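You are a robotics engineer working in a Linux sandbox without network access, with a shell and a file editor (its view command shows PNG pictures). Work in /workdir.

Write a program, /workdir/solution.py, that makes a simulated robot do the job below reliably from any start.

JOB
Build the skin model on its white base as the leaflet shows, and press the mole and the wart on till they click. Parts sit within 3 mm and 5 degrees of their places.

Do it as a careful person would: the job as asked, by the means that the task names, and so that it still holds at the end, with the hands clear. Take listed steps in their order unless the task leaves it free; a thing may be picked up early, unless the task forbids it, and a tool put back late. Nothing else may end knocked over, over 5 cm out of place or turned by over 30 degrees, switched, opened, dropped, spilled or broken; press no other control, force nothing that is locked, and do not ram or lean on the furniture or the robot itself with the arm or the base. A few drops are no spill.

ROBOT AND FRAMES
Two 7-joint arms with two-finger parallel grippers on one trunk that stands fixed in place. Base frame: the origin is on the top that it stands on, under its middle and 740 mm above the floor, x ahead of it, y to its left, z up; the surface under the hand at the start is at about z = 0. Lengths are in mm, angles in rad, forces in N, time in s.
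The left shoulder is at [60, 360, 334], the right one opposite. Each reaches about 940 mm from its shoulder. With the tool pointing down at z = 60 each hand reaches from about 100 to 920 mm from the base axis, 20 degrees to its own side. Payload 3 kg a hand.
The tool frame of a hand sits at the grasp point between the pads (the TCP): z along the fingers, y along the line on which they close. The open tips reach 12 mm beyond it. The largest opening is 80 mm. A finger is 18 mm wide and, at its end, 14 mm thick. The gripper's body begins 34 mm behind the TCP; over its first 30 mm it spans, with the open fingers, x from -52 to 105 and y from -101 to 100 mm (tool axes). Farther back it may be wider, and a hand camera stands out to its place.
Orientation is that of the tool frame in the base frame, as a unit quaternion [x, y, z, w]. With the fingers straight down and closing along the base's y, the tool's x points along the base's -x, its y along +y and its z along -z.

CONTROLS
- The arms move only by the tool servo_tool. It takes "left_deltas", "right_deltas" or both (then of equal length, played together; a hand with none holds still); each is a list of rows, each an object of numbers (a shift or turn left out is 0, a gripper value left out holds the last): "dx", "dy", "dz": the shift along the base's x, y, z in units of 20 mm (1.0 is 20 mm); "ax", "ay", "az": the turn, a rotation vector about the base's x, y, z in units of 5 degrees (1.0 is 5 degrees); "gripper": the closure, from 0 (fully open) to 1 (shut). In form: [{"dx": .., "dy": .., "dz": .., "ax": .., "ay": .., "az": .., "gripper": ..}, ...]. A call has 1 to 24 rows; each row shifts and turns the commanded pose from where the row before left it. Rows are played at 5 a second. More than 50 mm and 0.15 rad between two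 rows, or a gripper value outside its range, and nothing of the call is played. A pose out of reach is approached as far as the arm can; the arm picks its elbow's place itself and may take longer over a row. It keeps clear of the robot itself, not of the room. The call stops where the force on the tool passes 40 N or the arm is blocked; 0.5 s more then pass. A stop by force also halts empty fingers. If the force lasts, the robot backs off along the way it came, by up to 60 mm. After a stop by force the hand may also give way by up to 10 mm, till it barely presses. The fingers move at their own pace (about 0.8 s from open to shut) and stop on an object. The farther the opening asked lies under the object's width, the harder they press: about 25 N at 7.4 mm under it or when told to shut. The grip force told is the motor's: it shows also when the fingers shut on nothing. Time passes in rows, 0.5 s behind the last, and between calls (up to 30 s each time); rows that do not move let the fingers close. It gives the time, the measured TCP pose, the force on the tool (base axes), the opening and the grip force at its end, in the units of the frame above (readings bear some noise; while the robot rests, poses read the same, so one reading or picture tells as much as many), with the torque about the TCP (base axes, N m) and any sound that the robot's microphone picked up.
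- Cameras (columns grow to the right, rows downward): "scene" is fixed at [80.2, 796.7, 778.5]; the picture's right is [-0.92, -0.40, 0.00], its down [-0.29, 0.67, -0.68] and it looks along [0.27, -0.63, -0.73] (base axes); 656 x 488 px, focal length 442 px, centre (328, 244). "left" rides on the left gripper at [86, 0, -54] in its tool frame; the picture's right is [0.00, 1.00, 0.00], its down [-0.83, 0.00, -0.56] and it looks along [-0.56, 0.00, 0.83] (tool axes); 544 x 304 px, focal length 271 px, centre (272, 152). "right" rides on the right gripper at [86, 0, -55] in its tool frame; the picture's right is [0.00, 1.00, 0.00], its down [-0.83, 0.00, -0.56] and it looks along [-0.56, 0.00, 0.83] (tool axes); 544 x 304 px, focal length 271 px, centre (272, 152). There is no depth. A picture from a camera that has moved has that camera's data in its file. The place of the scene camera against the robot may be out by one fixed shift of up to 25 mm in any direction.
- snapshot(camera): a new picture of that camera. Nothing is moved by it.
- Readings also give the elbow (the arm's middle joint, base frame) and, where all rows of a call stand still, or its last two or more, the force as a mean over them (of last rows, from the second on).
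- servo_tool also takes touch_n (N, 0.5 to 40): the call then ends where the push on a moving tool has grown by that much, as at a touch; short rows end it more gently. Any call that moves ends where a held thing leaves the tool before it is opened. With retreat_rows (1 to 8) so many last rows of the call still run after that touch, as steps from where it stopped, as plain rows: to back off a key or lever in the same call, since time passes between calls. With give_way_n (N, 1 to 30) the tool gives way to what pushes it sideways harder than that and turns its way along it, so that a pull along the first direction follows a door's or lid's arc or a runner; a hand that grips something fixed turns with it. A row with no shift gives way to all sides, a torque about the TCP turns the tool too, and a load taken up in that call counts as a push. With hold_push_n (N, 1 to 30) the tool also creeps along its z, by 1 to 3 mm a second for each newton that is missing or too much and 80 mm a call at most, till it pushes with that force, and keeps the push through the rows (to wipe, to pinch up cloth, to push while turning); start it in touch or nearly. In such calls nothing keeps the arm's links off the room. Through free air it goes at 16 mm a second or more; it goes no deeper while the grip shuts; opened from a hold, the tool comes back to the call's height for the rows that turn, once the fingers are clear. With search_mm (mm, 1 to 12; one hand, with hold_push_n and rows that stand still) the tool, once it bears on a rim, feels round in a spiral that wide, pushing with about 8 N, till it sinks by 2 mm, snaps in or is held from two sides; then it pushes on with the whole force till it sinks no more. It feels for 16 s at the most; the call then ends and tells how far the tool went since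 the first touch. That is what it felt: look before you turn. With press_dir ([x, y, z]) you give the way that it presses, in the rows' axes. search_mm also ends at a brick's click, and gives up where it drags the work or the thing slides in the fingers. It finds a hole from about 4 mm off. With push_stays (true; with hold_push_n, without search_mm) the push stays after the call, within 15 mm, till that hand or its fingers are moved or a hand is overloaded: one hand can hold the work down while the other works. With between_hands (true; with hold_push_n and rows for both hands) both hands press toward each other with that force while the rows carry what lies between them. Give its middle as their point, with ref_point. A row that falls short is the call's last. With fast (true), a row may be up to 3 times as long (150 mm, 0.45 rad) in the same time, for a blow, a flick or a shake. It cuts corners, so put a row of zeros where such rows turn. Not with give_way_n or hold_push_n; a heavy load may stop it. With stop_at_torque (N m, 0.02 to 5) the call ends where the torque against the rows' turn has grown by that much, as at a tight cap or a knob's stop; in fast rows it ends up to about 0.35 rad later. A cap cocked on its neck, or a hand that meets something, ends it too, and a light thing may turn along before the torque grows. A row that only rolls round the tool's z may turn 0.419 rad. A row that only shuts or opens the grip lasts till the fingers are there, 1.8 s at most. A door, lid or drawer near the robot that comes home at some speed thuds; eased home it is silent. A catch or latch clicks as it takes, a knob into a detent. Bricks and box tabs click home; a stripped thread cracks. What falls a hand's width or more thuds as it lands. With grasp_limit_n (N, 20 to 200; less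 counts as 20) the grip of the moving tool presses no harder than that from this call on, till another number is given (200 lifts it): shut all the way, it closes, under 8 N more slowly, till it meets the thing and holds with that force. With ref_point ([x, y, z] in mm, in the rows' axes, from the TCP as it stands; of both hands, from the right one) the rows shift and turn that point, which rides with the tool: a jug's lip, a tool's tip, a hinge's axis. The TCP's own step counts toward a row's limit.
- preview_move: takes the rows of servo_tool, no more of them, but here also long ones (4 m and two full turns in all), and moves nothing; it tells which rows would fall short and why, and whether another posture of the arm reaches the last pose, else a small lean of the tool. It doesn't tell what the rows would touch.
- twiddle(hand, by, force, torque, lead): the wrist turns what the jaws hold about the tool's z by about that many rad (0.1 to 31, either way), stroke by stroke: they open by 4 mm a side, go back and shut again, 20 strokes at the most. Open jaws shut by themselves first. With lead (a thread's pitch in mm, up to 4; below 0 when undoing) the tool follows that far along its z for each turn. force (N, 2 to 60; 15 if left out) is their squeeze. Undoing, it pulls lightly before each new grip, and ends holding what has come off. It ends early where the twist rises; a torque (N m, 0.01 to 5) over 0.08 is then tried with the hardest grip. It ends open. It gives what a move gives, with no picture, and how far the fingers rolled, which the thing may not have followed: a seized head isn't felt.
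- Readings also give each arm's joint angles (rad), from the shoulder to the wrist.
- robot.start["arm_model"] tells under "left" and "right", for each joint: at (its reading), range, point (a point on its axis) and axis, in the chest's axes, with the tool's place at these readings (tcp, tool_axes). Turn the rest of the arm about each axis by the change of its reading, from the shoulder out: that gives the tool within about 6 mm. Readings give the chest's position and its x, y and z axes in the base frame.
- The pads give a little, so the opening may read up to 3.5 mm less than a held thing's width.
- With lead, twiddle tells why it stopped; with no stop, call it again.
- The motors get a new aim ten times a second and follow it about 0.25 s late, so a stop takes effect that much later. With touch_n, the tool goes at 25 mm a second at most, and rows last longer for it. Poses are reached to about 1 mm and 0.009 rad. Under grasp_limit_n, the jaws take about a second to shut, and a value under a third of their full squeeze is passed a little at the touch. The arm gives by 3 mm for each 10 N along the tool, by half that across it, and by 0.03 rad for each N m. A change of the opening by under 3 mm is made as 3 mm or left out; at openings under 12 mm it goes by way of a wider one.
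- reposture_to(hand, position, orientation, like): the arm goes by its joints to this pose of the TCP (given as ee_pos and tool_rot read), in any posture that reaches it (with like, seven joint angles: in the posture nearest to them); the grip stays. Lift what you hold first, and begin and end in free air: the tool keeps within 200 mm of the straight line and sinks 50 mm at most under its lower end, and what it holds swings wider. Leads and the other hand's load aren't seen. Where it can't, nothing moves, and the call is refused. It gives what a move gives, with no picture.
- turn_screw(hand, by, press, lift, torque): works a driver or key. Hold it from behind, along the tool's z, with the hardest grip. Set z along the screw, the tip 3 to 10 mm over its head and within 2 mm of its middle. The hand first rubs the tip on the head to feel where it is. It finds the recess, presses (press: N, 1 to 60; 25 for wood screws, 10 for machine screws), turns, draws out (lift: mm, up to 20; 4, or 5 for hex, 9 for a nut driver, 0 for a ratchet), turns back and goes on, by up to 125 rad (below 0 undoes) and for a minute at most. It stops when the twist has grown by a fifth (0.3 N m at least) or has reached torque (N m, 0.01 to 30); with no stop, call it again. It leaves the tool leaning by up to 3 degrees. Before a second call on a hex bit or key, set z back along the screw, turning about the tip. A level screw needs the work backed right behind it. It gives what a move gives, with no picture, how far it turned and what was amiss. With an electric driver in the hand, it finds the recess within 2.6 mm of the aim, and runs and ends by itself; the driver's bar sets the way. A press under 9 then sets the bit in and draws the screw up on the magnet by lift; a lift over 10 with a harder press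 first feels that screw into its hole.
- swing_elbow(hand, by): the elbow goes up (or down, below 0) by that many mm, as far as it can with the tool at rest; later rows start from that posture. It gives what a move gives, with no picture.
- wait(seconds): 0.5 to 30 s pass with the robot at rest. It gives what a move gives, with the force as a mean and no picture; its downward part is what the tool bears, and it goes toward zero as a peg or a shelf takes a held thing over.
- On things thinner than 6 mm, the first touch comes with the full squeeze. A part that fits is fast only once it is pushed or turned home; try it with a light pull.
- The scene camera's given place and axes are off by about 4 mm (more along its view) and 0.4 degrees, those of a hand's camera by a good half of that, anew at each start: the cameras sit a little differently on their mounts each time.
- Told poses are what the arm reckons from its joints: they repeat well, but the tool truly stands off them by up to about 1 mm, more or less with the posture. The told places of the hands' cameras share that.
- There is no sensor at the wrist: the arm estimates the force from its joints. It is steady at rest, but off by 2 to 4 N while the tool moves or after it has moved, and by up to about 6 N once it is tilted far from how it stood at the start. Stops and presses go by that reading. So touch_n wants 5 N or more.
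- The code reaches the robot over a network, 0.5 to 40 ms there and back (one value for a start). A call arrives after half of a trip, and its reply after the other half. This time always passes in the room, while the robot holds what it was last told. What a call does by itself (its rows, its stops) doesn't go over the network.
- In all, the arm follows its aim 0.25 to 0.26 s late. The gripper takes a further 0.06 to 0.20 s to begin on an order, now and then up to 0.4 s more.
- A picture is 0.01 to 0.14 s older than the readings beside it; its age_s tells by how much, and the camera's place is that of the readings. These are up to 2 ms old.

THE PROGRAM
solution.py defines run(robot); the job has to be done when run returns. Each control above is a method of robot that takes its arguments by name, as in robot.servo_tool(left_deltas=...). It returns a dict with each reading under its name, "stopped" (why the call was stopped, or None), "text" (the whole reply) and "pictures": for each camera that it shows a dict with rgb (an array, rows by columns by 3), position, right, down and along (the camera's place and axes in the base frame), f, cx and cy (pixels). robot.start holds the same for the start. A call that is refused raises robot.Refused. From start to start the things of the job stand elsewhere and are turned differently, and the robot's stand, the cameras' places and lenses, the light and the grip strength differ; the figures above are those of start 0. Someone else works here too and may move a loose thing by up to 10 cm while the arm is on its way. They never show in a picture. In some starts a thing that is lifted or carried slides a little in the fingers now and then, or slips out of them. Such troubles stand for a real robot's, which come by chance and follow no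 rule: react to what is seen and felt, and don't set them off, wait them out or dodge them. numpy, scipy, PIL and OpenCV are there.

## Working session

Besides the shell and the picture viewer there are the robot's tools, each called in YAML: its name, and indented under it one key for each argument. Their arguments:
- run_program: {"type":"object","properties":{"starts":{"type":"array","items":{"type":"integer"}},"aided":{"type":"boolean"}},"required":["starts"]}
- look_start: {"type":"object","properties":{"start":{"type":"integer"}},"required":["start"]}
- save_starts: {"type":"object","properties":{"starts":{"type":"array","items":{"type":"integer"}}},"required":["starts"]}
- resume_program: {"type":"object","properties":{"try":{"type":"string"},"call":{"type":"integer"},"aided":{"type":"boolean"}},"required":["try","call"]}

Start 0 reads:
t: 0.0
left_ee_pos: [522.8, 388.6, 331.2]
left_tool_rot: [0.0, 1.0, 0.001, 0.0]
left_force: [0.0, 0.0, 0.0]
left_torque: [0.0, 0.0, 0.0]
left_finger_gap: 80.0
left_gripper_force: 0.0
left_joint angles: [-0.066, -0.248, 0.005, 2.347, 0.0, 1.042, -0.061]
left_elbow: [61.9, 360.1, 661.2]
right_ee_pos: [585.5, -115.2, 322.2]
right_tool_rot: [0.0, 1.0, 0.0, 0.0]
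right_force: [0.0, 0.0, 0.0]
right_torque: [0.0, 0.0, 0.0]
right_finger_gap: 80.0
right_gripper_force: 0.0
right_joint angles: [0.349, 0.103, 0.089, 1.963, -0.01, 1.073, 0.443]
right_elbow: [165.0, -314.0, 640.0]
chest position: [-0.1, -0.2, 333.9]
chest axes: [[1.0, 0.0, 0.0], [0.0, 1.0, 0.0], [0.0, 0.0, 1.0]]
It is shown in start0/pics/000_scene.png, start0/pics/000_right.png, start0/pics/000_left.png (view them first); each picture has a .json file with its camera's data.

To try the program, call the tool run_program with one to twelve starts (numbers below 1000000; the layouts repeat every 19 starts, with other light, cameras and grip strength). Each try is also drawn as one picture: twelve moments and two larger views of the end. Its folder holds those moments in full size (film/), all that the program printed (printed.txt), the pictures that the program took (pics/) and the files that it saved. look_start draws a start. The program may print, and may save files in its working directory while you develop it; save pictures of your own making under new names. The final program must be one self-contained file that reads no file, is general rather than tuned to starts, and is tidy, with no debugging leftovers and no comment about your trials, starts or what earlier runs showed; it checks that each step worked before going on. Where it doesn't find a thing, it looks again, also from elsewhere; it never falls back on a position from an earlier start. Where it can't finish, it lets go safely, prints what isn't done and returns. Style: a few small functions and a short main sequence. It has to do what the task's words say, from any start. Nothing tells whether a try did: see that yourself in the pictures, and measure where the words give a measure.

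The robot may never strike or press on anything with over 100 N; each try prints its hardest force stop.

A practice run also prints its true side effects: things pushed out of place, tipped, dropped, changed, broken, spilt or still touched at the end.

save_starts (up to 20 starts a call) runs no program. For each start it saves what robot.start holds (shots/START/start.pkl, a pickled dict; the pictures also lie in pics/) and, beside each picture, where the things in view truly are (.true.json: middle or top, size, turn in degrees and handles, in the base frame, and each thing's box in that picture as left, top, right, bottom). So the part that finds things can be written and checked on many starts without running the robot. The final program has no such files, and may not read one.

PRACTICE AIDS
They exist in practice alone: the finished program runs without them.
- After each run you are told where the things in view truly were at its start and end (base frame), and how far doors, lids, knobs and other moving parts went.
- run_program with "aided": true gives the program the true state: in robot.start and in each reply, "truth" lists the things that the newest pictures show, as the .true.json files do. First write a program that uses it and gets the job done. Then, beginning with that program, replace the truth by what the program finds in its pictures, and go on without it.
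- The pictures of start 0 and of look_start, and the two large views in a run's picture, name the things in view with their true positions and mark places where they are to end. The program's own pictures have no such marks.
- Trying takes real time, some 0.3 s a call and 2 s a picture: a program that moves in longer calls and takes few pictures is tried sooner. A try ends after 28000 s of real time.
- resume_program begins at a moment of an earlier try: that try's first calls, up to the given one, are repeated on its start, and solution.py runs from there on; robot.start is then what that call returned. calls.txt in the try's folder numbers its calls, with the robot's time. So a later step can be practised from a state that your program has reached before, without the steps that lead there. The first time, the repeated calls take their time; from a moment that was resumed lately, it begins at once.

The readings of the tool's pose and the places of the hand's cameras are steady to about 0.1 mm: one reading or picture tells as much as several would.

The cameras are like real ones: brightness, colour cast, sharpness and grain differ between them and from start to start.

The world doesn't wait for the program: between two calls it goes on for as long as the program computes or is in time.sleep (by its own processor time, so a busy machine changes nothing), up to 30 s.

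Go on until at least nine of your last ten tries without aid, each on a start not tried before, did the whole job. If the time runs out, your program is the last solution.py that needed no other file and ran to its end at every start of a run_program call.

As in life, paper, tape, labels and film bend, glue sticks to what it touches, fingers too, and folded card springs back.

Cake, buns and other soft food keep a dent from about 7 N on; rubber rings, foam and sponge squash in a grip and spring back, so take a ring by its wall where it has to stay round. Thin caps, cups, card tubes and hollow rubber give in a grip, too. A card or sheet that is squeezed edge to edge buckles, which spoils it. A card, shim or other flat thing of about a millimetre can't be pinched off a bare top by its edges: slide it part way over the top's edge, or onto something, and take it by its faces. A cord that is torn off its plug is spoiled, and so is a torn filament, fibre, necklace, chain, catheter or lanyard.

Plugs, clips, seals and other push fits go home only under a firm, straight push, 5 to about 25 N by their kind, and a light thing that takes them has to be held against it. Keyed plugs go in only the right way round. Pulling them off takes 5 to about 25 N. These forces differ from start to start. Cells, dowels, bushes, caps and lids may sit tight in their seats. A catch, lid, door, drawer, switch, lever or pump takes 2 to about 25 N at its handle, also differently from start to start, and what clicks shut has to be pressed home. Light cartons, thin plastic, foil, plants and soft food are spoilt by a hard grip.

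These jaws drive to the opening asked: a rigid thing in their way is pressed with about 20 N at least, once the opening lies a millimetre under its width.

```bash
cd /workdir; ls -laR . | head -50; cat start0/pics/*.json
```

```text
.:
total 16
drwxr-xr-x  4 agent agent 4096 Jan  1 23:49 .
drwxr-xr-x 22 root  root  4096 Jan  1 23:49 ..
drwxr-xr-x  2 agent agent 4096 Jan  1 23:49 pics
drwxr-xr-x  3 agent agent 4096 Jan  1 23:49 start0

./pics:
total 8
drwxr-xr-x 2 agent agent 4096 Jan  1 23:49 .
drwxr-xr-x 4 agent agent 4096 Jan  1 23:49 ..

./start0:
total 12
drwxr-xr-x 3 agent agent 4096 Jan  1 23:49 .
drwxr-xr-x 4 agent agent 4096 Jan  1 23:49 ..
drwxr-xr-x 2 agent agent 4096 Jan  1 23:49 pics

./start0/pics:
total 940
drwxr-xr-x 2 agent agent   4096 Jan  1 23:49 .
drwxr-xr-x 3 agent agent   4096 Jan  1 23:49 ..
-rw-r--r-- 1 agent agent    193 Jan  1  1970 000_left.json
-rw-r--r-- 1 agent agent 245481 Jan  1  1970 000_left.png
-rw-r--r-- 1 agent agent    189 Jan  1  1970 000_right.json
-rw-r--r-- 1 agent agent 261278 Jan  1  1970 000_right.png
-rw-r--r-- 1 agent agent    195 Jan  1  1970 000_scene.json
-rw-r--r-- 1 agent agent 431130 Jan  1  1970 000_scene.png
{"position": [435.9, 387.8, 385.9], "right": [-0.0003, 1.0, 0.0017], "down": [0.8268, -0.0006, 0.5626], "along": [0.5626, 0.0016, -0.8268], "f": 271.2, "cx": 272.0, "cy": 152.0, "age_s": 0.029}{"position": [499.1, -115.0, 376.8], "right": [-0.0004, 1.0, -0.0], "down": [0.8271, 0.0003, 0.562], "along": [0.562, 0.0001, -0.8271], "f": 271.2, "cx": 272.0, "cy": 152.0, "age_s": 0.045}{"position": [80.2, 796.7, 778.5], "right": [-0.9176, -0.3976, 0.0], "down": [-0.2898, 0.6688, -0.6846], "along": [0.2722, -0.6282, -0.7289], "f": 441.8, "cx": 328.0, "cy": 244.0, "age_s": 0.052}
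```

View /workdir/start0/pics/000_scene.png

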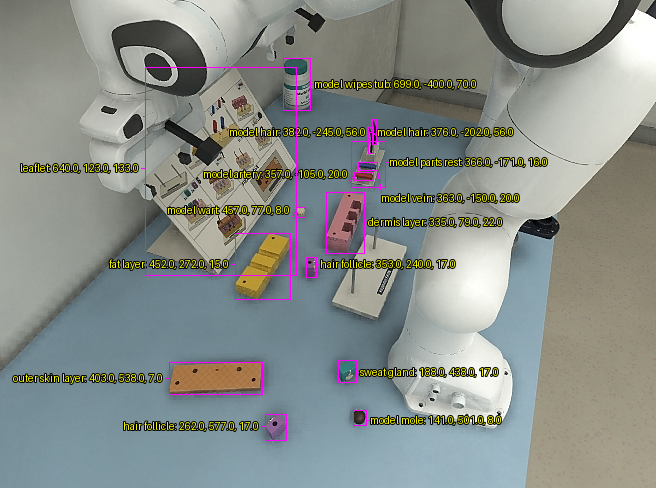

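View /workdir/start0/pics/000_right.png

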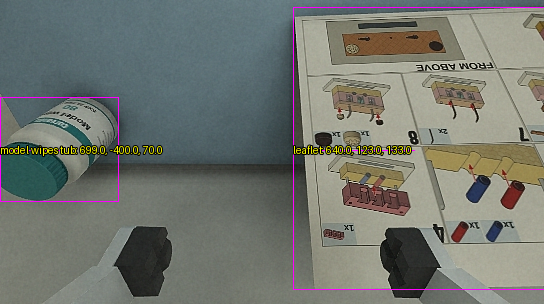

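View /workdir/start0/pics/000_left.png

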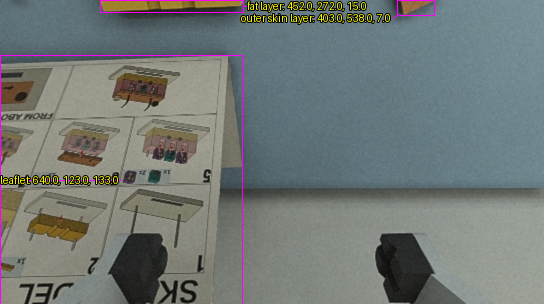

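save_starts:
  starts: [0,1,2,3,4,5,6,7,8,9,10,11,12,13,14,15,16,17,18]

```text
shots/0: start.pkl, pics/000_scene.true.json, pics/000_right.true.json, pics/000_left.true.json
shots/1: start.pkl, pics/000_scene.true.json, pics/000_right.true.json, pics/000_left.true.json
shots/2: start.pkl, pics/000_scene.true.json, pics/000_right.true.json, pics/000_left.true.json
shots/3: start.pkl, pics/000_scene.true.json, pics/000_right.true.json, pics/000_left.true.json
shots/4: start.pkl, pics/000_scene.true.json, pics/000_right.true.json, pics/000_left.true.json
shots/5: start.pkl, pics/000_scene.true.json, pics/000_right.true.json, pics/000_left.true.json
shots/6: start.pkl, pics/000_scene.true.json, pics/000_right.true.json, pics/000_left.true.json
shots/7: start.pkl, pics/000_scene.true.json, pics/000_right.true.json, pics/000_left.true.json
shots/8: start.pkl, pics/000_scene.true.json, pics/000_right.true.json, pics/000_left.true.json
shots/9: start.pkl, pics/000_scene.true.json, pics/000_right.true.json, pics/000_left.true.json
shots/10: start.pkl, pics/000_scene.true.json, pics/000_right.true.json, pics/000_left.true.json
shots/11: start.pkl, pics/000_scene.true.json, pics/000_right.true.json, pics/000_left.true.json
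shots/12: start.pkl, pics/000_scene.true.json, pics/000_right.true.json, pics/000_left.true.json
shots/13: start.pkl, pics/000_scene.true.json, pics/000_right.true.json, pics/000_left.true.json
shots/14: start.pkl, pics/000_scene.true.json, pics/000_right.true.json, pics/000_left.true.json
shots/15: start.pkl, pics/000_scene.true.json, pics/000_right.true.json, pics/000_left.true.json
shots/16: start.pkl, pics/000_scene.true.json, pics/000_right.true.json, pics/000_left.true.json
shots/17: start.pkl, pics/000_scene.true.json, pics/000_right.true.json, pics/000_left.true.json
shots/18: start.pkl, pics/000_scene.true.json, pics/000_right.true.json, pics/000_left.true.json
```

```bash
cd /workdir; nproc; free -g; python3 -c "import cv2,scipy,numpy,sys;print(cv2.__version__,scipy.__version__,numpy.__version__,sys.version)"; pip list 2>/dev/null
```

```text
2
               total        used        free      shared  buff/cache   available
Mem:               3           0           3           0           0           3
Swap:              0           0           0
4.12.0 1.16.1 2.3.5 3.13.15 (main, Aug  5 2026, 12:25:43) [GCC 15.3.0]
```

```bash
cd /workdir; ls -R shots/0; cat shots/0/pics/000_scene.true.json; echo; python3 -c "
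import pickle
d=pickle.load(open('shots/0/start.pkl','rb'))
for k,v in d.items():
    if k=='pictures':
        for c,p in v.items(): print(c,{a:(b.shape if a=='rgb' else b) for a,b in p.items()})
    else: print(k,':',v)
"
```

```text
shots/0:
pics
start.pkl

shots/0/pics:
000_left.json
000_left.png
000_left.true.json
000_right.json
000_right.png
000_right.true.json
000_scene.json
000_scene.png
000_scene.true.json
{"time_s": 0.0, "things": [{"name": "fat layer", "centre": [452.0, 272.0, 15.0], "size": [160.0, 50.0, 30.0], "yaw": -88.0, "tilt": 0, "foot_top_z": [0.0, 30.0], "box": [235, 233, 290, 299]}, {"name": "dermis layer", "centre": [335.0, 79.0, 22.0], "size": [160.0, 50.0, 44.0], "yaw": -83.0, "tilt": 0, "foot_top_z": [0.0, 44.0], "box": [326, 192, 364, 253]}, {"name": "outer skin layer", "centre": [403.0, 538.0, 7.0], "size": [160.0, 50.0, 14.0], "yaw": 26.0, "tilt": 0, "foot_top_z": [0.0, 14.0], "box": [169, 362, 262, 394]}, {"name": "hair follicle", "centre": [353.0, 240.0, 17.0], "size": [29.0, 20.0, 34.0], "yaw": -67.0, "tilt": 0, "foot_top_z": [0.0, 34.0], "box": [306, 257, 316, 277]}, {"name": "hair follicle", "centre": [262.0, 577.0, 17.0], "size": [29.0, 20.0, 34.0], "yaw": 67.0, "tilt": 0, "foot_top_z": [0.0, 34.0], "box": [265, 414, 286, 440]}, {"name": "sweat gland", "centre": [188.0, 438.0, 17.0], "size": [29.0, 20.0, 34.0], "yaw": -129.0, "tilt": 0, "foot_top_z": [0.0, 34.0], "box": [338, 360, 356, 382]}, {"name": "model artery", "centre": [357.0, -105.0, 20.0], "size": [14.0, 50.0, 14.0], "yaw": -83.0, "tilt": 9, "foot_top_z": [12.0, 28.0], "box": [354, 172, 373, 180]}, {"name": "model vein", "centre": [363.0, -150.0, 20.0], "size": [14.0, 50.0, 14.0], "yaw": -83.0, "tilt": 9, "foot_top_z": [12.0, 28.0], "box": [358, 162, 377, 170]}, {"name": "model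 hair", "centre": [376.0, -202.0, 56.0], "size": [20.0, 7.0, 96.0], "yaw": -22.0, "tilt": 2, "foot_top_z": [8.0, 105.0], "box": [368, 127, 373, 153]}, {"name": "model hair", "centre": [382.0, -245.0, 56.0], "size": [20.0, 7.0, 96.0], "yaw": -22.0, "tilt": 2, "foot_top_z": [8.0, 105.0], "box": [372, 119, 376, 144]}, {"name": "model mole", "centre": [141.0, 501.0, 8.0], "size": [22.0, 22.0, 16.0], "yaw": 83.0, "tilt": 0, "foot_top_z": [0.0, 16.0], "box": [353, 410, 366, 425]}, {"name": "model wart", "centre": [457.0, 77.0, 8.0], "size": [22.0, 22.0, 16.0], "yaw": 141.0, "tilt": 0, "foot_top_z": [0.0, 16.0], "box": [296, 207, 305, 217]}, {"name": "leaflet", "centre": [640.0, 123.0, 133.0], "size": [420.0, 193.0, 265.0], "yaw": -88.0, "tilt": 0, "foot_top_z": [0.0, 265.0], "box": [145, 67, 296, 275]}, {"name": "model parts rest", "centre": [366.0, -171.0, 16.0], "size": [170.0, 60.0, 32.0], "yaw": -83.0, "tilt": 0, "foot_top_z": [0.0, 32.0], "box": [351, 141, 385, 187]}, {"name": "model wipes tub", "centre": [699.0, -400.0, 70.0], "size": [84.0, 82.0, 140.0], "yaw": -102.0, "tilt": 0, "foot_top_z": [0.0, 140.0], "box": [283, 58, 310, 110]}]}
stopped : None
text : t: 0.0
left_ee_pos: [522.8, 388.6, 331.2]
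left_tool_rot: [0.0, 1.0, 0.001, 0.0]
left_force: [0.0, 0.0, 0.0]
left_torque: [0.0, 0.0, 0.0]
left_finger_gap: 80.0
left_gripper_force: 0.0
left_joint angles: [-0.066, -0.248, 0.005, 2.347, 0.0, 1.042, -0.061]
left_elbow: [61.9, 360.1, 661.2]
right_ee_pos: [585.5, -115.2, 322.2]
right_tool_rot: [0.0, 1.0, 0.0, 0.0]
right_force: [0.0, 0.0, 0.0]
right_torque: [0.0, 0.0, 0.0]
right_finger_gap: 80.0
right_gripper_force: 0.0
right_joint angles: [0.349, 0.103, 0.089, 1.963, -0.01, 1.073, 0.443]
right_elbow: [165.0, -314.0, 640.0]
chest position: [-0.1, -0.2, 333.9]
chest axes: [[1.0, 0.0, 0.0], [0.0, 1.0, 0.0], [0.0, 0.0, 1.0]]
t : 0.0
left_ee_pos : [522.8, 388.6, 331.2]
left_tool_rot : [0.0, 1.0, 0.001, 0.0]
left_force : [0.0, 0.0, 0.0]
left_torque : [0.0, 0.0, 0.0]
left_finger_gap : 80.0
left_gripper_force : 0.0
left_joint angles : [-0.066, -0.248, 0.005, 2.347, 0.0, 1.042, -0.061]
left_elbow : [61.9, 360.1, 661.2]
right_ee_pos : [585.5, -115.2, 322.2]
right_tool_rot : [0.0, 1.0, 0.0, 0.0]
right_force : [0.0, 0.0, 0.0]
right_torque : [0.0, 0.0, 0.0]
right_finger_gap : 80.0
right_gripper_force : 0.0
right_joint angles : [0.349, 0.103, 0.089, 1.963, -0.01, 1.073, 0.443]
right_elbow : [165.0, -314.0, 640.0]
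chest position : [-0.1, -0.2, 333.9]
chest axes : [[1.0, 0.0, 0.0], [0.0, 1.0, 0.0], [0.0, 0.0, 1.0]]
scene {'position': array([ 80.2, 796.7, 778.5]), 'right': array([-0.9176, -0.3976,  0.    ]), 'down': array([-0.2898,  0.6688, -0.6846]), 'along': array([ 0.2722, -0.6282, -0.7289]), 'f': 441.8, 'cx': 328.0, 'cy': 244.0, 'age_s': 0.052, 'rgb': (488, 656, 3)}
right {'position': array([ 499.1, -115. ,  376.8]), 'right': array([-4.e-04,  1.e+00, -0.e+00]), 'down': array([8.271e-01, 3.000e-04, 5.620e-01]), 'along': array([ 5.620e-01,  1.000e-04, -8.271e-01]), 'f': 271.2, 'cx': 272.0, 'cy': 152.0, 'age_s': 0.045, 'rgb': (304, 544, 3)}
left {'position': array([435.9, 387.8, 385.9]), 'right': array([-3.0e-04,  1.0e+00,  1.7e-03]), 'down': array([ 8.268e-01, -6.000e-04,  5.626e-01]), 'along': array([ 0.5626,  0.0016, -0.8268]), 'f': 271.2, 'cx': 272.0, 'cy': 152.0, 'age_s': 0.029, 'rgb': (304, 544, 3)}
arm_model : {'left': {'at': [-0.06632, -0.24819, 0.00524, 2.34729, -0.00035, 1.04179, -0.06178], 'range': [[-2.86234, 2.86234], [-1.72788, 1.72788], [-2.86234, 2.86234], [0.10472, 3.03687], [-2.86234, 2.86234], [-0.57596, 3.12414], [-3.64774, 2.07694]], 'point': [[60.0, 360.0, 0.0], [60.0, 360.0, 0.0], [-17.4, 354.9, 306.4], [62.4, 359.7, 326.6], [434.9, 382.7, 204.3], [434.9, 382.7, 204.3], [522.8, 388.3, 97.3]], 'axis': [[0.0, 0.0, -1.0], [-0.0663, 0.9978, 0.0], [0.245, 0.0163, -0.9694], [-0.0612, 0.9981, 0.0013], [-0.8619, -0.0535, 0.5042], [-0.061, 0.9981, 0.0017], [-0.0004, -0.0017, 1.0]], 'slides': [False, False, False, False, False, False, False], 'tcp': [522.8, 388.5, -2.7], 'tool_axes': [[-1.0, 0.0007, -0.0004], [0.0007, 1.0, 0.0017], [0.0004, 0.0017, -1.0]]}, 'right': {'at': [0.34941, 0.10367, 0.08936, 1.96437, -0.0103, 1.07408, 0.44366], 'range': [[-2.86234, 2.86234], [-1.72788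, 1.72788], [-2.86234, 2.86234], [0.10472, 3.03687], [-2.86234, 2.86234], [-0.57596, 3.12414], [-3.64774, 2.07694]], 'point': [[60.0, -360.0, 0.0], [60.0, -360.0, 0.0], [90.7, -348.8, 314.3], [165.0, -313.9, 305.8], [505.9, -153.0, 195.3], [505.9, -153.0, 195.3], [585.3, -115.3, 88.3]], 'axis': [[0.0, 0.0, 1.0], [-0.3423, 0.9396, 0.0], [0.0973, 0.0354, 0.9946], [-0.4243, 0.9055, 0.0092], [0.7941, 0.377, -0.4766], [-0.4288, 0.9034, 0.0002], [-0.0001, 0.0002, -1.0]], 'slides': [False, False, False, False, False, False, False], 'tcp': [585.3, -115.3, -11.7], 'tool_axes': [[-1.0, 0.0005, 0.0001], [0.0005, 1.0, 0.0002], [-0.0001, 0.0002, -1.0]]}}
```

```bash
cd /workdir; mkdir -p v; python3 -c "
from PIL import Image
for g,(a,b) in enumerate([(0,6),(6,12),(12,18),(18,19)]):
    W=Image.new('RGB',(656*3,488*2))
    for i in range(a,b):
        im=Image.open(f'shots/{i}/pics/000_scene.png'); W.paste(im,(((i-a)%3)*656,((i-a)//3)*488))
    W.save(f'v/scenes{g}.png')
"
```

```text
(no output)
```

View /workdir/v/scenes0.png

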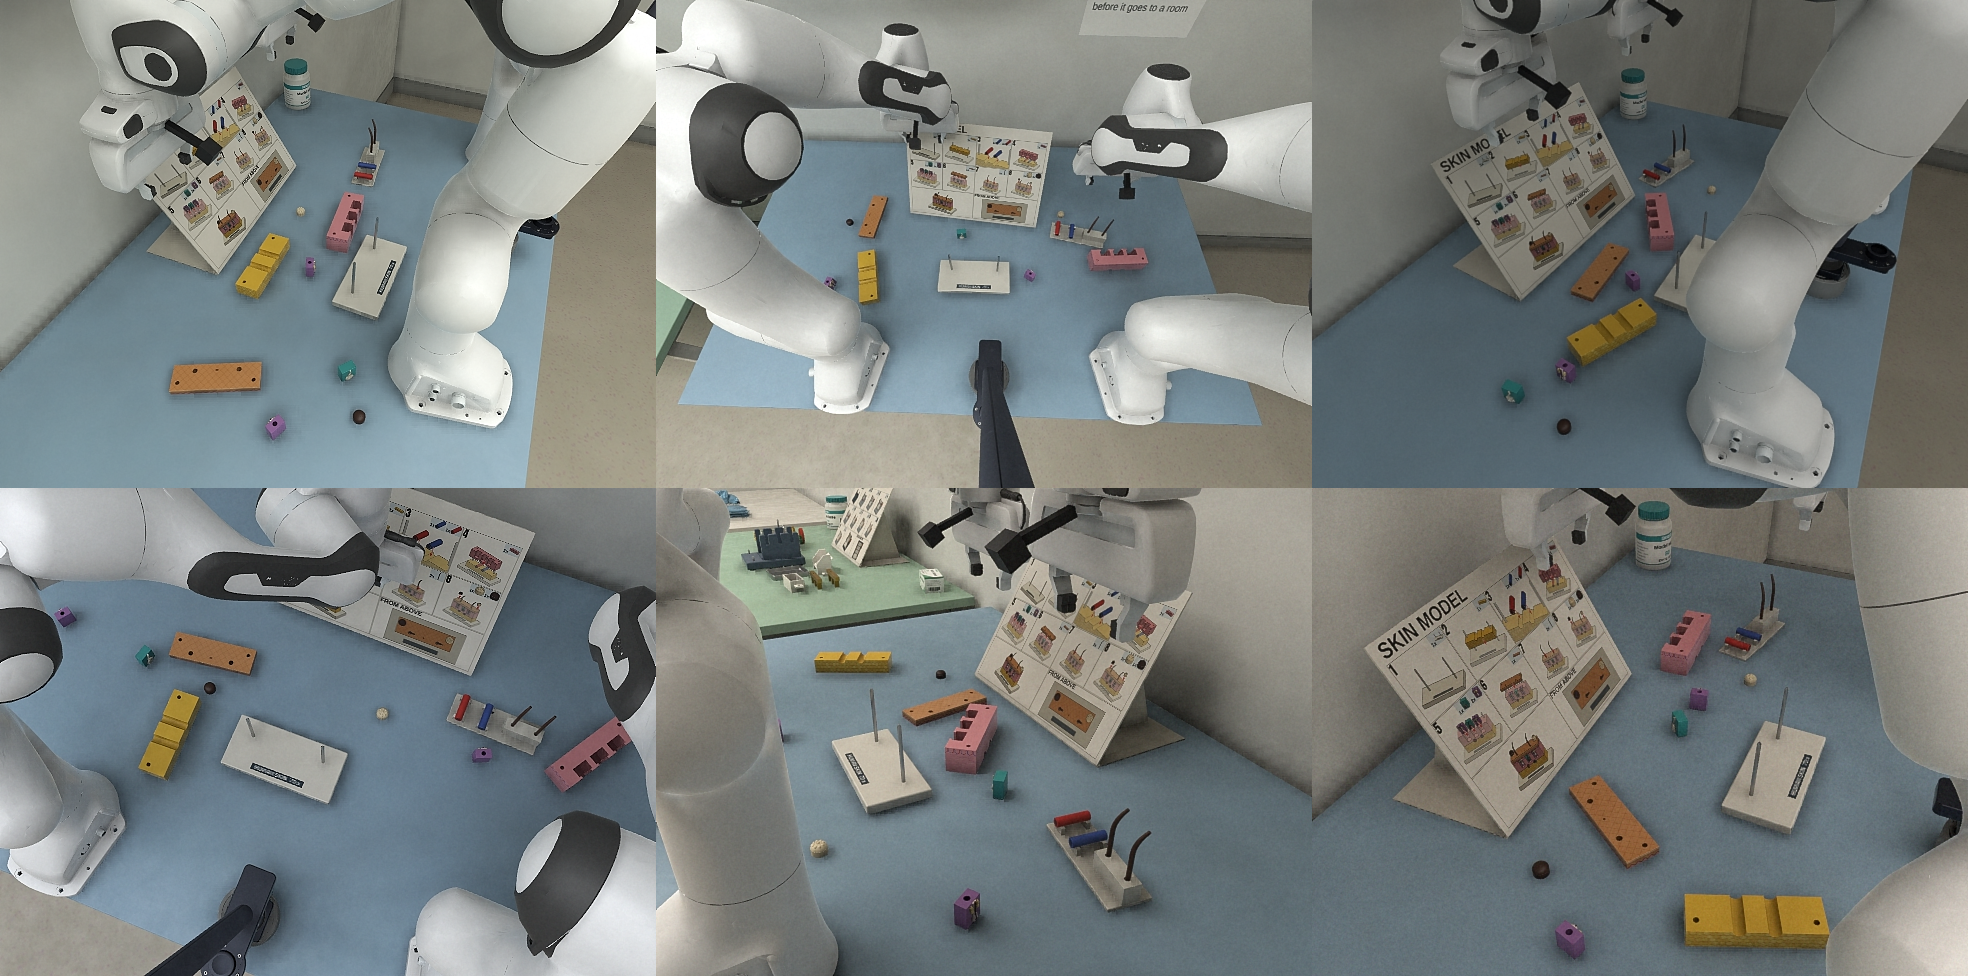

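```bash
cd /workdir; python3 -c "
import json,pickle,numpy as np
for i in range(19):
    T={}
    seen=set()
    for c in ['scene','left','right']:
        for t in json.load(open(f'shots/{i}/pics/000_{c}.true.json'))['things']:
            k=(t['name'],tuple(t['centre']))
            if k in seen: continue
            seen.add(k)
            T.setdefault(t['name'],[]).append(t)
    d=pickle.load(open(f'shots/{i}/start.pkl','rb'))
    print(i,'L',d['left_ee_pos'],'R',d['right_ee_pos'],'cam',d['pictures']['scene']['position'],d['pictures']['scene']['f'],d['pictures']['left']['f'])
    print('   ','; '.join(n.replace('model ','').replace(' layer','')+' '+' '.join('(%d,%d,%d|%d)'%(*t['centre'],t['yaw']) for t in v) for n,v in T.items()))
"
```

```text
0 L [522.8, 388.6, 331.2] R [585.5, -115.2, 322.2] cam [ 80.2 796.7 778.5] 441.8 271.2
    fat (452,272,15|-88); dermis (335,79,22|-83); outer skin (403,538,7|26); hair follicle (353,240,17|-67) (262,577,17|67); sweat gland (188,438,17|-129); artery (357,-105,20|-83); vein (363,-150,20|-83); hair (376,-202,56|-22) (382,-245,56|-22); mole (141,501,8|83); wart (457,77,8|141); leaflet (640,123,133|-88); parts rest (366,-171,16|-83); wipes tub (699,-400,70|-102)
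1 L [590.9, 201.2, 248.6] R [436.8, -283.3, 269.9] cam [-82.8   2.6 871.6] 310.0 271.2
    fat (263,362,15|-165); dermis (342,-380,22|94); outer skin (482,394,7|174); hair follicle (283,-116,17|56) (236,467,17|-13); sweat gland (417,97,17|-82); artery (449,-211,20|-102); vein (440,-255,20|-102); hair (436,-308,56|-42) (427,-351,56|-42); mole (457,469,8|97); wart (513,-229,8|-160); leaflet (576,57,133|-96); parts rest (436,-275,16|-102); skin base (276,50,58|-90)
2 L [503.8, 253.3, 346.1] R [536.5, -220.7, 331.7] cam [-10.8 773.  711.6] 478.4 271.2
    fat (302,316,15|-116); dermis (367,-5,22|122); outer skin (407,184,7|-88); hair follicle (329,188,17|-28) (328,429,17|174); sweat gland (380,501,17|-176); artery (471,-175,20|-104); vein (460,-219,20|-104); hair (454,-272,56|-44) (443,-315,56|-44); mole (279,506,8|143); wart (311,-199,8|-122); leaflet (585,111,133|-94); parts rest (455,-239,16|-104); wipes tub (699,-500,70|-102)
3 L [539.4, 25.2, 262.7] R [533.9, -447.0, 260.0] cam [   1.3 -152.3 1188.5] 670.4 271.2
    fat (243,261,15|1); dermis (480,-462,22|-33); outer skin (420,257,7|-83); hair follicle (409,-281,17|113) (385,553,17|145); sweat gland (365,370,17|-13); artery (482,-221,20|-92); vein (481,-266,20|-92); hair (485,-319,56|-32) (483,-363,56|-32); mole (354,234,8|-73); wart (423,-86,8|145); leaflet (657,-11,133|-92); parts rest (480,-287,16|-92); wipes tub (749,-550,70|-102); skin base (276,50,58|-90)
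4 L [484.6, -22.4, 285.6] R [411.6, -390.5, 338.6] cam [  90.2 -832.1  522.1] 597.8 271.2
    fat (355,387,15|153); dermis (442,-46,22|-129); outer skin (456,108,7|11); hair follicle (274,-395,17|33) (148,131,17|-95); sweat gland (419,-188,17|-129); artery (468,-309,20|-97); vein (463,-353,20|-97); hair (464,-407,56|-36) (458,-450,56|-36); mole (507,257,8|75); wart (148,-203,8|47); leaflet (679,22,133|-87); parts rest (461,-374,16|-97); skin base (276,-50,58|-90)
5 L [626.4, -65.8, 289.5] R [363.2, -472.2, 242.6] cam [158.6 650.5 646. ] 620.7 271.2
    fat (230,211,15|24); dermis (528,-319,22|95); outer skin (455,134,7|148); hair follicle (442,-163,17|11) (408,323,17|-15); sweat gland (448,-86,17|134); artery (439,-355,20|-100); vein (431,-399,20|-100); hair (427,-452,56|-40) (420,-496,56|-40); mole (497,248,8|70); wart (385,-269,8|-34); leaflet (673,16,133|-87); parts rest (427,-420,16|-100); skin base (276,-50,58|-90)
6 L [545.9, 142.0, 278.7] R [514.2, -246.5, 338.3] cam [  51.1 -701.4  674. ] 670.4 271.2
    fat (134,214,15|-132); dermis (128,-83,22|74); outer skin (615,287,7|-47); hair follicle (412,101,17|-68) (377,158,17|-78); sweat gland (344,247,17|-107); artery (444,-177,20|-87); vein (447,-222,20|-87); hair (456,-275,56|-27) (458,-318,56|-27); mole (400,225,8|126); wart (338,-215,8|-154); leaflet (666,-31,133|-91); parts rest (448,-243,16|-87); skin base (276,50,58|-90)
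7 L [556.5, -61.0, 323.7] R [336.5, -396.5, 349.6] cam [  18.5 -938.9  627.5] 482.0 271.2
    fat (364,260,15|-108); dermis (95,-554,22|-125); outer skin (400,-73,7|88); hair follicle (418,-230,17|-110); sweat gland (476,-117,17|118); artery (335,-375,20|-65); vein (354,-415,20|-65); hair (382,-461,56|-5) (401,-501,56|-5); mole (499,47,8|108); wart (487,-238,8|69); leaflet (648,-55,133|-85); parts rest (363,-435,16|-65); skin base (276,-150,58|-90)
8 L [594.1, -101.8, 276.9] R [334.7, -411.2, 334.5] cam [ -14.4  -54.7 1076.1] 620.2 271.2
    fat (265,156,15|-49); dermis (462,-95,22|78); outer skin (463,88,7|-161); hair follicle (446,-305,17|98) (512,267,17|132); artery (407,-376,20|-116); vein (388,-416,20|-116); hair (370,-466,56|-56) (351,-506,56|-56); wart (482,-382,8|169); leaflet (673,-1,133|-88); parts rest (378,-435,16|-116); skin base (276,-50,58|-90)
9 L [564.7, -39.6, 314.7] R [391.9, -517.6, 288.2] cam [-92.7 261.  845.3] 515.3 271.2
    fat (467,120,15|93); dermis (195,-505,22|139); outer skin (135,-62,7|72); hair follicle (388,-342,17|-88) (531,-67,17|93); sweat gland (478,-253,17|108); artery (323,-524,20|-82); vein (329,-569,20|-82); hair (342,-620,56|-22) (348,-664,56|-22); mole (486,-63,8|-141); wart (551,-554,8|-14); parts rest (331,-590,16|-82); leaflet (692,-225,133|-88); skin base (276,-250,58|-90)
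10 L [518.3, 9.6, 288.5] R [429.1, -372.9, 309.5] cam [141.5 692.2 769.9] 642.5 271.2
    fat (284,212,15|154); dermis (290,-243,22|-180); outer skin (433,167,7|81); hair follicle (296,87,17|-151) (441,293,17|133); sweat gland (359,-85,17|-110); artery (264,-333,20|-64); vein (284,-373,20|-64); hair (313,-418,56|-4) (333,-458,56|-4); mole (484,397,8|-159); leaflet (624,-128,133|-101); parts rest (293,-392,16|-64); skin base (226,-50,58|-90)
11 L [593.7, 82.4, 336.6] R [543.5, -438.8, 244.5] cam [ -22.8  -72.5 1063.3] 571.0 271.2
    fat (264,336,15|52); dermis (274,-172,22|14); outer skin (385,312,7|92); hair follicle (383,-32,17|155) (245,205,17|-10); sweat gland (393,59,17|-70); artery (301,-301,20|-53); vein (328,-337,20|-53); hair (365,-376,56|7) (391,-411,56|7); mole (280,461,8|-5); wart (176,-325,8|43); leaflet (576,45,133|-86); wipes tub (749,-550,70|-102); parts rest (341,-354,16|-53)
12 L [548.3, 212.0, 306.1] R [512.1, -241.0, 285.5] cam [334.3 965.4 617.2] 473.2 271.2
    fat (476,131,15|-90); dermis (184,-117,22|-101); outer skin (354,535,7|-99); hair follicle (467,-131,17|-87) (369,235,17|155); sweat gland (453,256,17|93); artery (365,-28,20|-107); vein (352,-71,20|-107); hair (342,-123,56|-47) (329,-165,56|-47); mole (509,498,8|114); wart (259,-296,8|-144); leaflet (669,51,133|-105); parts rest (346,-91,16|-107); wipes tub (749,-450,70|-102); skin base (276,150,58|-90)
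13 L [591.0, -92.3, 250.2] R [449.5, -505.4, 309.9] cam [ 133.7 -938.2  377.1] 636.5 271.2
    fat (226,235,15|-18); dermis (217,-425,22|-148); outer skin (292,496,7|-149); hair follicle (284,-208,17|110) (278,344,17|-53); sweat gland (480,3,17|142); artery (387,-320,20|-104); vein (377,-364,20|-104); hair (370,-417,56|-44) (359,-460,56|-44); mole (375,16,8|-18); wart (401,-267,8|7); leaflet (660,-35,133|-86); parts rest (372,-385,16|-104); skin base (276,-50,58|-90); wipes tub (749,-650,70|-102)
14 L [536.3, 68.7, 316.5] R [520.3, -368.4, 251.8] cam [-264.9 -969.9  970.6] 670.4 271.2
    fat (169,197,15|60); dermis (232,-340,22|-76); outer skin (420,283,7|92); hair follicle (406,-212,17|-99) (529,366,17|-156); sweat gland (500,-115,17|117); artery (509,-212,20|-56); vein (535,-249,20|-56); hair (570,-290,56|5) (595,-326,56|5); mole (499,209,8|-145); wart (328,-502,8|-112); parts rest (547,-267,16|-56); leaflet (659,76,133|-93); wipes tub (749,-650,70|-102); skin base (276,-50,58|-90)
15 L [441.1, 506.7, 334.0] R [584.1, -1.6, 249.3] cam [-25.9 784.3 893.8] 445.2 271.2
    fat (185,641,15|49); dermis (231,37,22|-24); outer skin (444,213,7|1); hair follicle (378,90,17|14) (482,428,17|-48); sweat gland (365,434,17|154); artery (421,-10,20|-56); vein (446,-47,20|-56); hair (481,-87,56|4) (506,-124,56|4); mole (344,618,8|-5); wart (315,-112,8|-46); parts rest (458,-65,16|-56); leaflet (683,290,133|-84); wipes tub (749,-350,70|-102); skin base (276,250,58|-90)
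16 L [341.8, 477.2, 275.6] R [555.5, 68.3, 336.9] cam [ -90.6 -325.   955.9] 453.6 271.2
    fat (400,607,15|105); dermis (142,62,22|-125); outer skin (35,553,7|-111); hair follicle (123,-181,17|-114) (273,538,17|32); sweat gland (371,400,17|74); artery (330,65,20|-86); vein (333,20,20|-86); hair (344,-33,56|-25) (347,-76,56|-25); mole (326,604,8|-22); wart (315,181,8|-154); skin base (226,300,58|-90); leaflet (621,297,133|-79); parts rest (335,-1,16|-86)
17 L [352.2, 438.3, 314.7] R [484.0, 29.9, 346.3] cam [ -19.3 1168.4  420.2] 559.3 271.2
    fat (136,681,15|49); dermis (262,13,22|-107); outer skin (343,462,7|-156); hair follicle (413,185,17|140) (469,442,17|-92); sweat gland (272,607,17|72); artery (387,-55,20|-83); vein (393,-99,20|-83); hair (405,-151,56|-23) (411,-195,56|-23); mole (572,587,8|-100); wart (503,-66,8|68); skin base (276,250,58|-90); leaflet (650,246,133|-87); parts rest (395,-120,16|-83)
18 L [543.0, 373.1, 333.6] R [633.7, -94.0, 306.8] cam [-184.4 1254.1  807.1] 670.4 271.2
    fat (190,593,15|-103); dermis (316,36,22|99); outer skin (432,342,7|20); hair follicle (337,641,17|-87); sweat gland (378,203,17|-164); artery (427,-46,20|-86); vein (430,-91,20|-86); hair (440,-143,56|-26) (443,-187,56|-26); mole (471,631,8|-46); wart (507,87,8|169); leaflet (664,236,133|-93); parts rest (431,-112,16|-86); wipes tub (749,-350,70|-102); skin base (276,250,58|-90)
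```

View /workdir/v/scenes1.png

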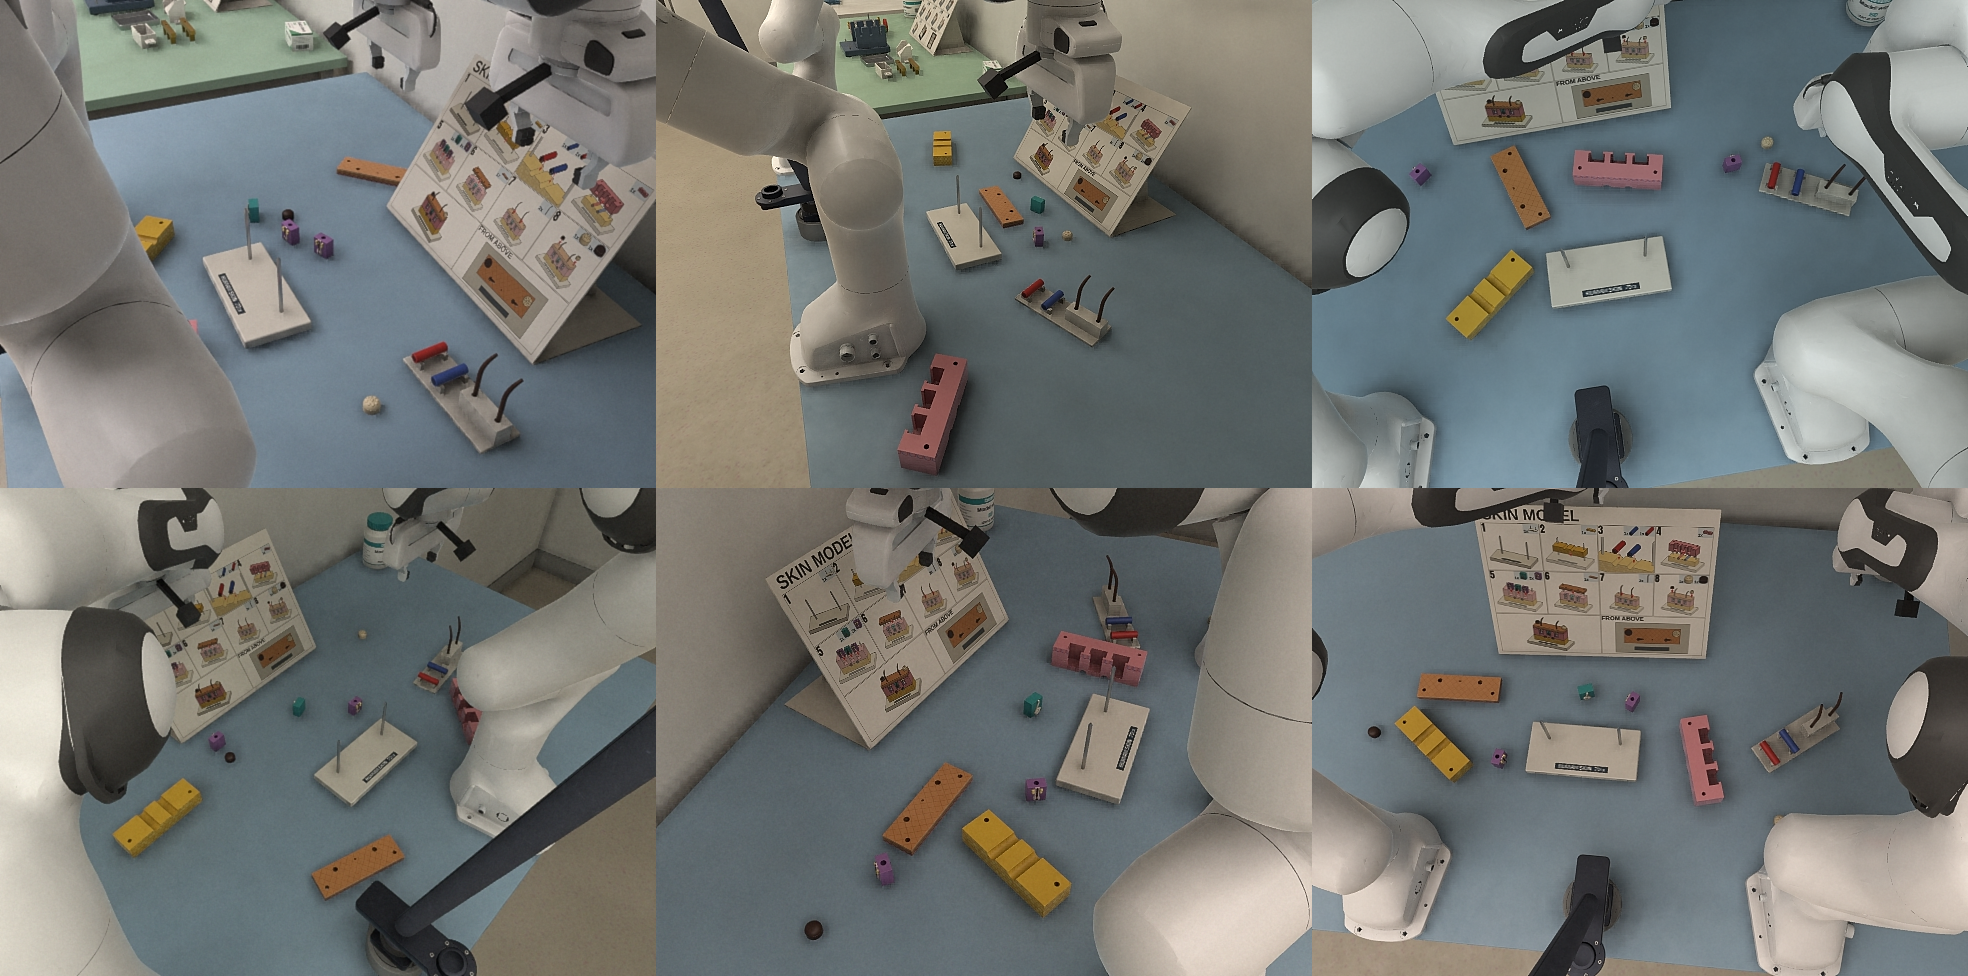

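View /workdir/v/scenes2.png

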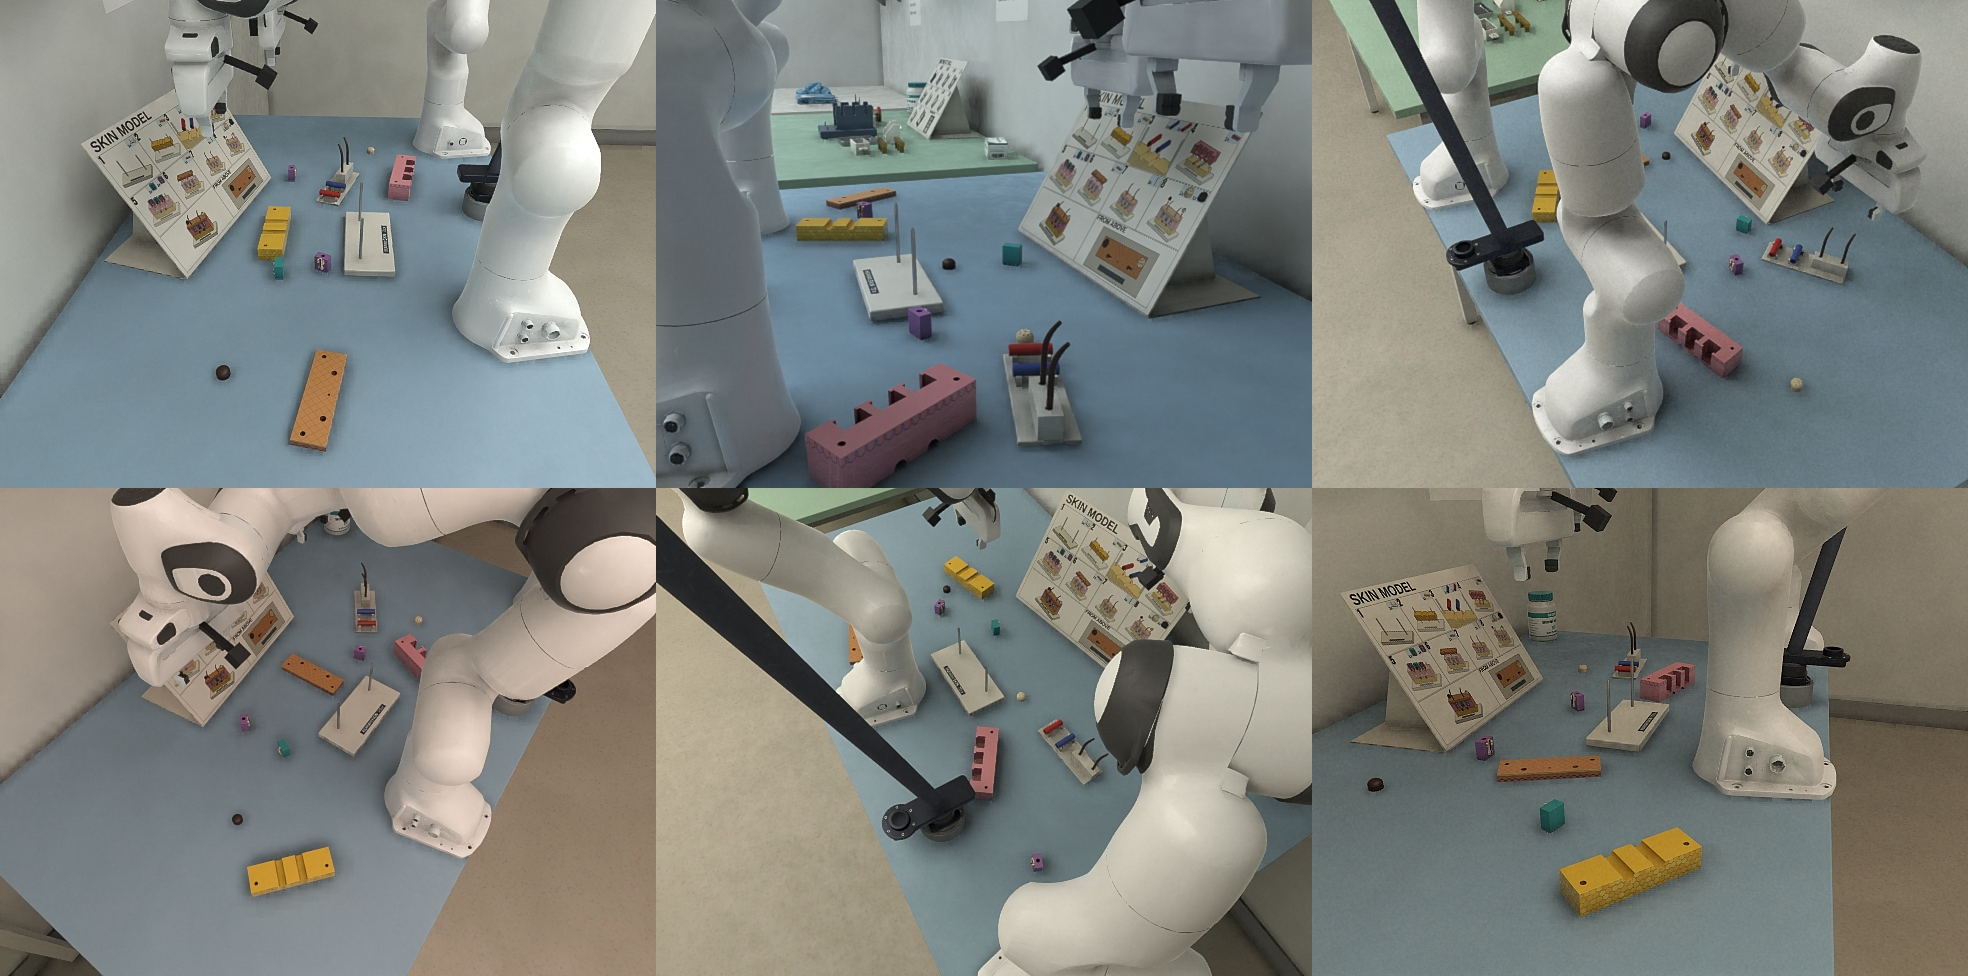

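look_start:
  start: 5

```text
t: 0.0
left_ee_pos: [626.4, -65.8, 289.5]
left_tool_rot: [0.0, 1.0, 0.0, 0.0]
left_force: [0.0, 0.0, 0.0]
left_torque: [0.0, 0.0, 0.0]
left_finger_gap: 79.9
left_gripper_force: 0.1
left_joint angles: [0.593, 0.541, 0.068, 1.41, -0.037, 1.19, 0.665]
left_elbow: [250.0, 224.9, 562.0]
right_ee_pos: [363.2, -472.2, 242.6]
right_tool_rot: [0.001, 1.0, 0.001, -0.003]
right_force: [0.0, 0.0, 0.0]
right_torque: [0.0, 0.0, 0.0]
right_finger_gap: 79.9
right_gripper_force: 0.0
right_joint angles: [0.038, -0.634, -0.435, 2.871, -0.325, 0.89, -0.106]
right_elbow: [-65.2, -400.0, 633.1]
chest position: [-0.0, -0.1, 334.1]
chest axes: [[1.0, 0.0, 0.0], [0.0, 1.0, 0.0], [0.0, 0.0, 1.0]]
pictures: runs/002_start5/pics/000_scene.png, runs/002_start5/pics/000_right.png, runs/002_start5/pics/000_left.png
```

View /workdir/runs/002_start5/pics/000_scene.png

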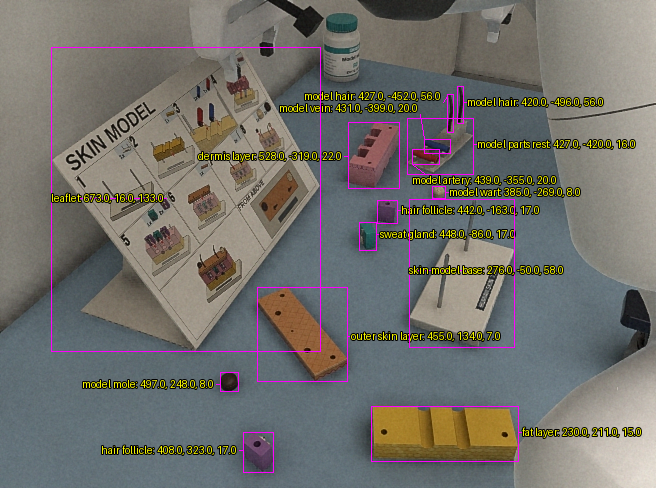

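```bash
cd /workdir; ls -R runs; python3 -c "
import json
for t in json.load(open('shots/5/pics/000_scene.true.json'))['things']: print(t)
"
```

```text
runs:
002_start5

runs/002_start5:
pics

runs/002_start5/pics:
000_left.json
000_left.png
000_right.json
000_right.png
000_scene.json
000_scene.png
{'name': 'fat layer', 'centre': [230.0, 211.0, 15.0], 'size': [160.0, 50.0, 30.0], 'yaw': 24.0, 'tilt': 0, 'foot_top_z': [0.0, 30.0], 'box': [371, 406, 518, 461]}
{'name': 'dermis layer', 'centre': [528.0, -319.0, 22.0], 'size': [160.0, 50.0, 44.0], 'yaw': 95.0, 'tilt': 0, 'foot_top_z': [0.0, 44.0], 'box': [348, 122, 399, 188]}
{'name': 'outer skin layer', 'centre': [455.0, 134.0, 7.0], 'size': [160.0, 50.0, 14.0], 'yaw': 148.0, 'tilt': 0, 'foot_top_z': [0.0, 14.0], 'box': [257, 287, 347, 381]}
{'name': 'hair follicle', 'centre': [442.0, -163.0, 17.0], 'size': [29.0, 20.0, 34.0], 'yaw': 11.0, 'tilt': 0, 'foot_top_z': [0.0, 34.0], 'box': [377, 200, 397, 223]}
{'name': 'hair follicle', 'centre': [408.0, 323.0, 17.0], 'size': [29.0, 20.0, 34.0], 'yaw': -15.0, 'tilt': 0, 'foot_top_z': [0.0, 34.0], 'box': [243, 432, 273, 472]}
{'name': 'sweat gland', 'centre': [448.0, -86.0, 17.0], 'size': [29.0, 20.0, 34.0], 'yaw': 134.0, 'tilt': 0, 'foot_top_z': [0.0, 34.0], 'box': [359, 222, 376, 250]}
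{'name': 'model artery', 'centre': [439.0, -355.0, 20.0], 'size': [14.0, 50.0, 14.0], 'yaw': -100.0, 'tilt': 9, 'foot_top_z': [12.0, 28.0], 'box': [412, 149, 439, 164]}
{'name': 'model vein', 'centre': [431.0, -399.0, 20.0], 'size': [14.0, 50.0, 14.0], 'yaw': -100.0, 'tilt': 9, 'foot_top_z': [12.0, 28.0], 'box': [424, 139, 450, 153]}
{'name': 'model hair', 'centre': [427.0, -452.0, 56.0], 'size': [20.0, 7.0, 96.0], 'yaw': -40.0, 'tilt': 2, 'foot_top_z': [8.0, 105.0], 'box': [447, 94, 453, 132]}
{'name': 'model hair', 'centre': [420.0, -496.0, 56.0], 'size': [20.0, 7.0, 96.0], 'yaw': -40.0, 'tilt': 2, 'foot_top_z': [8.0, 105.0], 'box': [457, 86, 463, 123]}
{'name': 'model mole', 'centre': [497.0, 248.0, 8.0], 'size': [22.0, 22.0, 16.0], 'yaw': 70.0, 'tilt': 0, 'foot_top_z': [0.0, 16.0], 'box': [220, 372, 238, 391]}
{'name': 'model wart', 'centre': [385.0, -269.0, 8.0], 'size': [22.0, 22.0, 16.0], 'yaw': -34.0, 'tilt': 0, 'foot_top_z': [0.0, 16.0], 'box': [432, 186, 445, 198]}
{'name': 'leaflet', 'centre': [673.0, 16.0, 133.0], 'size': [420.0, 193.0, 265.0], 'yaw': -87.0, 'tilt': 0, 'foot_top_z': [0.0, 265.0], 'box': [51, 47, 320, 351]}
{'name': 'model parts rest', 'centre': [427.0, -420.0, 16.0], 'size': [170.0, 60.0, 32.0], 'yaw': -100.0, 'tilt': 0, 'foot_top_z': [0.0, 32.0], 'box': [407, 118, 473, 174]}
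{'name': 'skin model base', 'centre': [276.0, -50.0, 58.0], 'size': [210.0, 100.0, 115.0], 'yaw': -90.0, 'tilt': 0, 'foot_top_z': [0.0, 115.0], 'box': [409, 199, 514, 347]}
```

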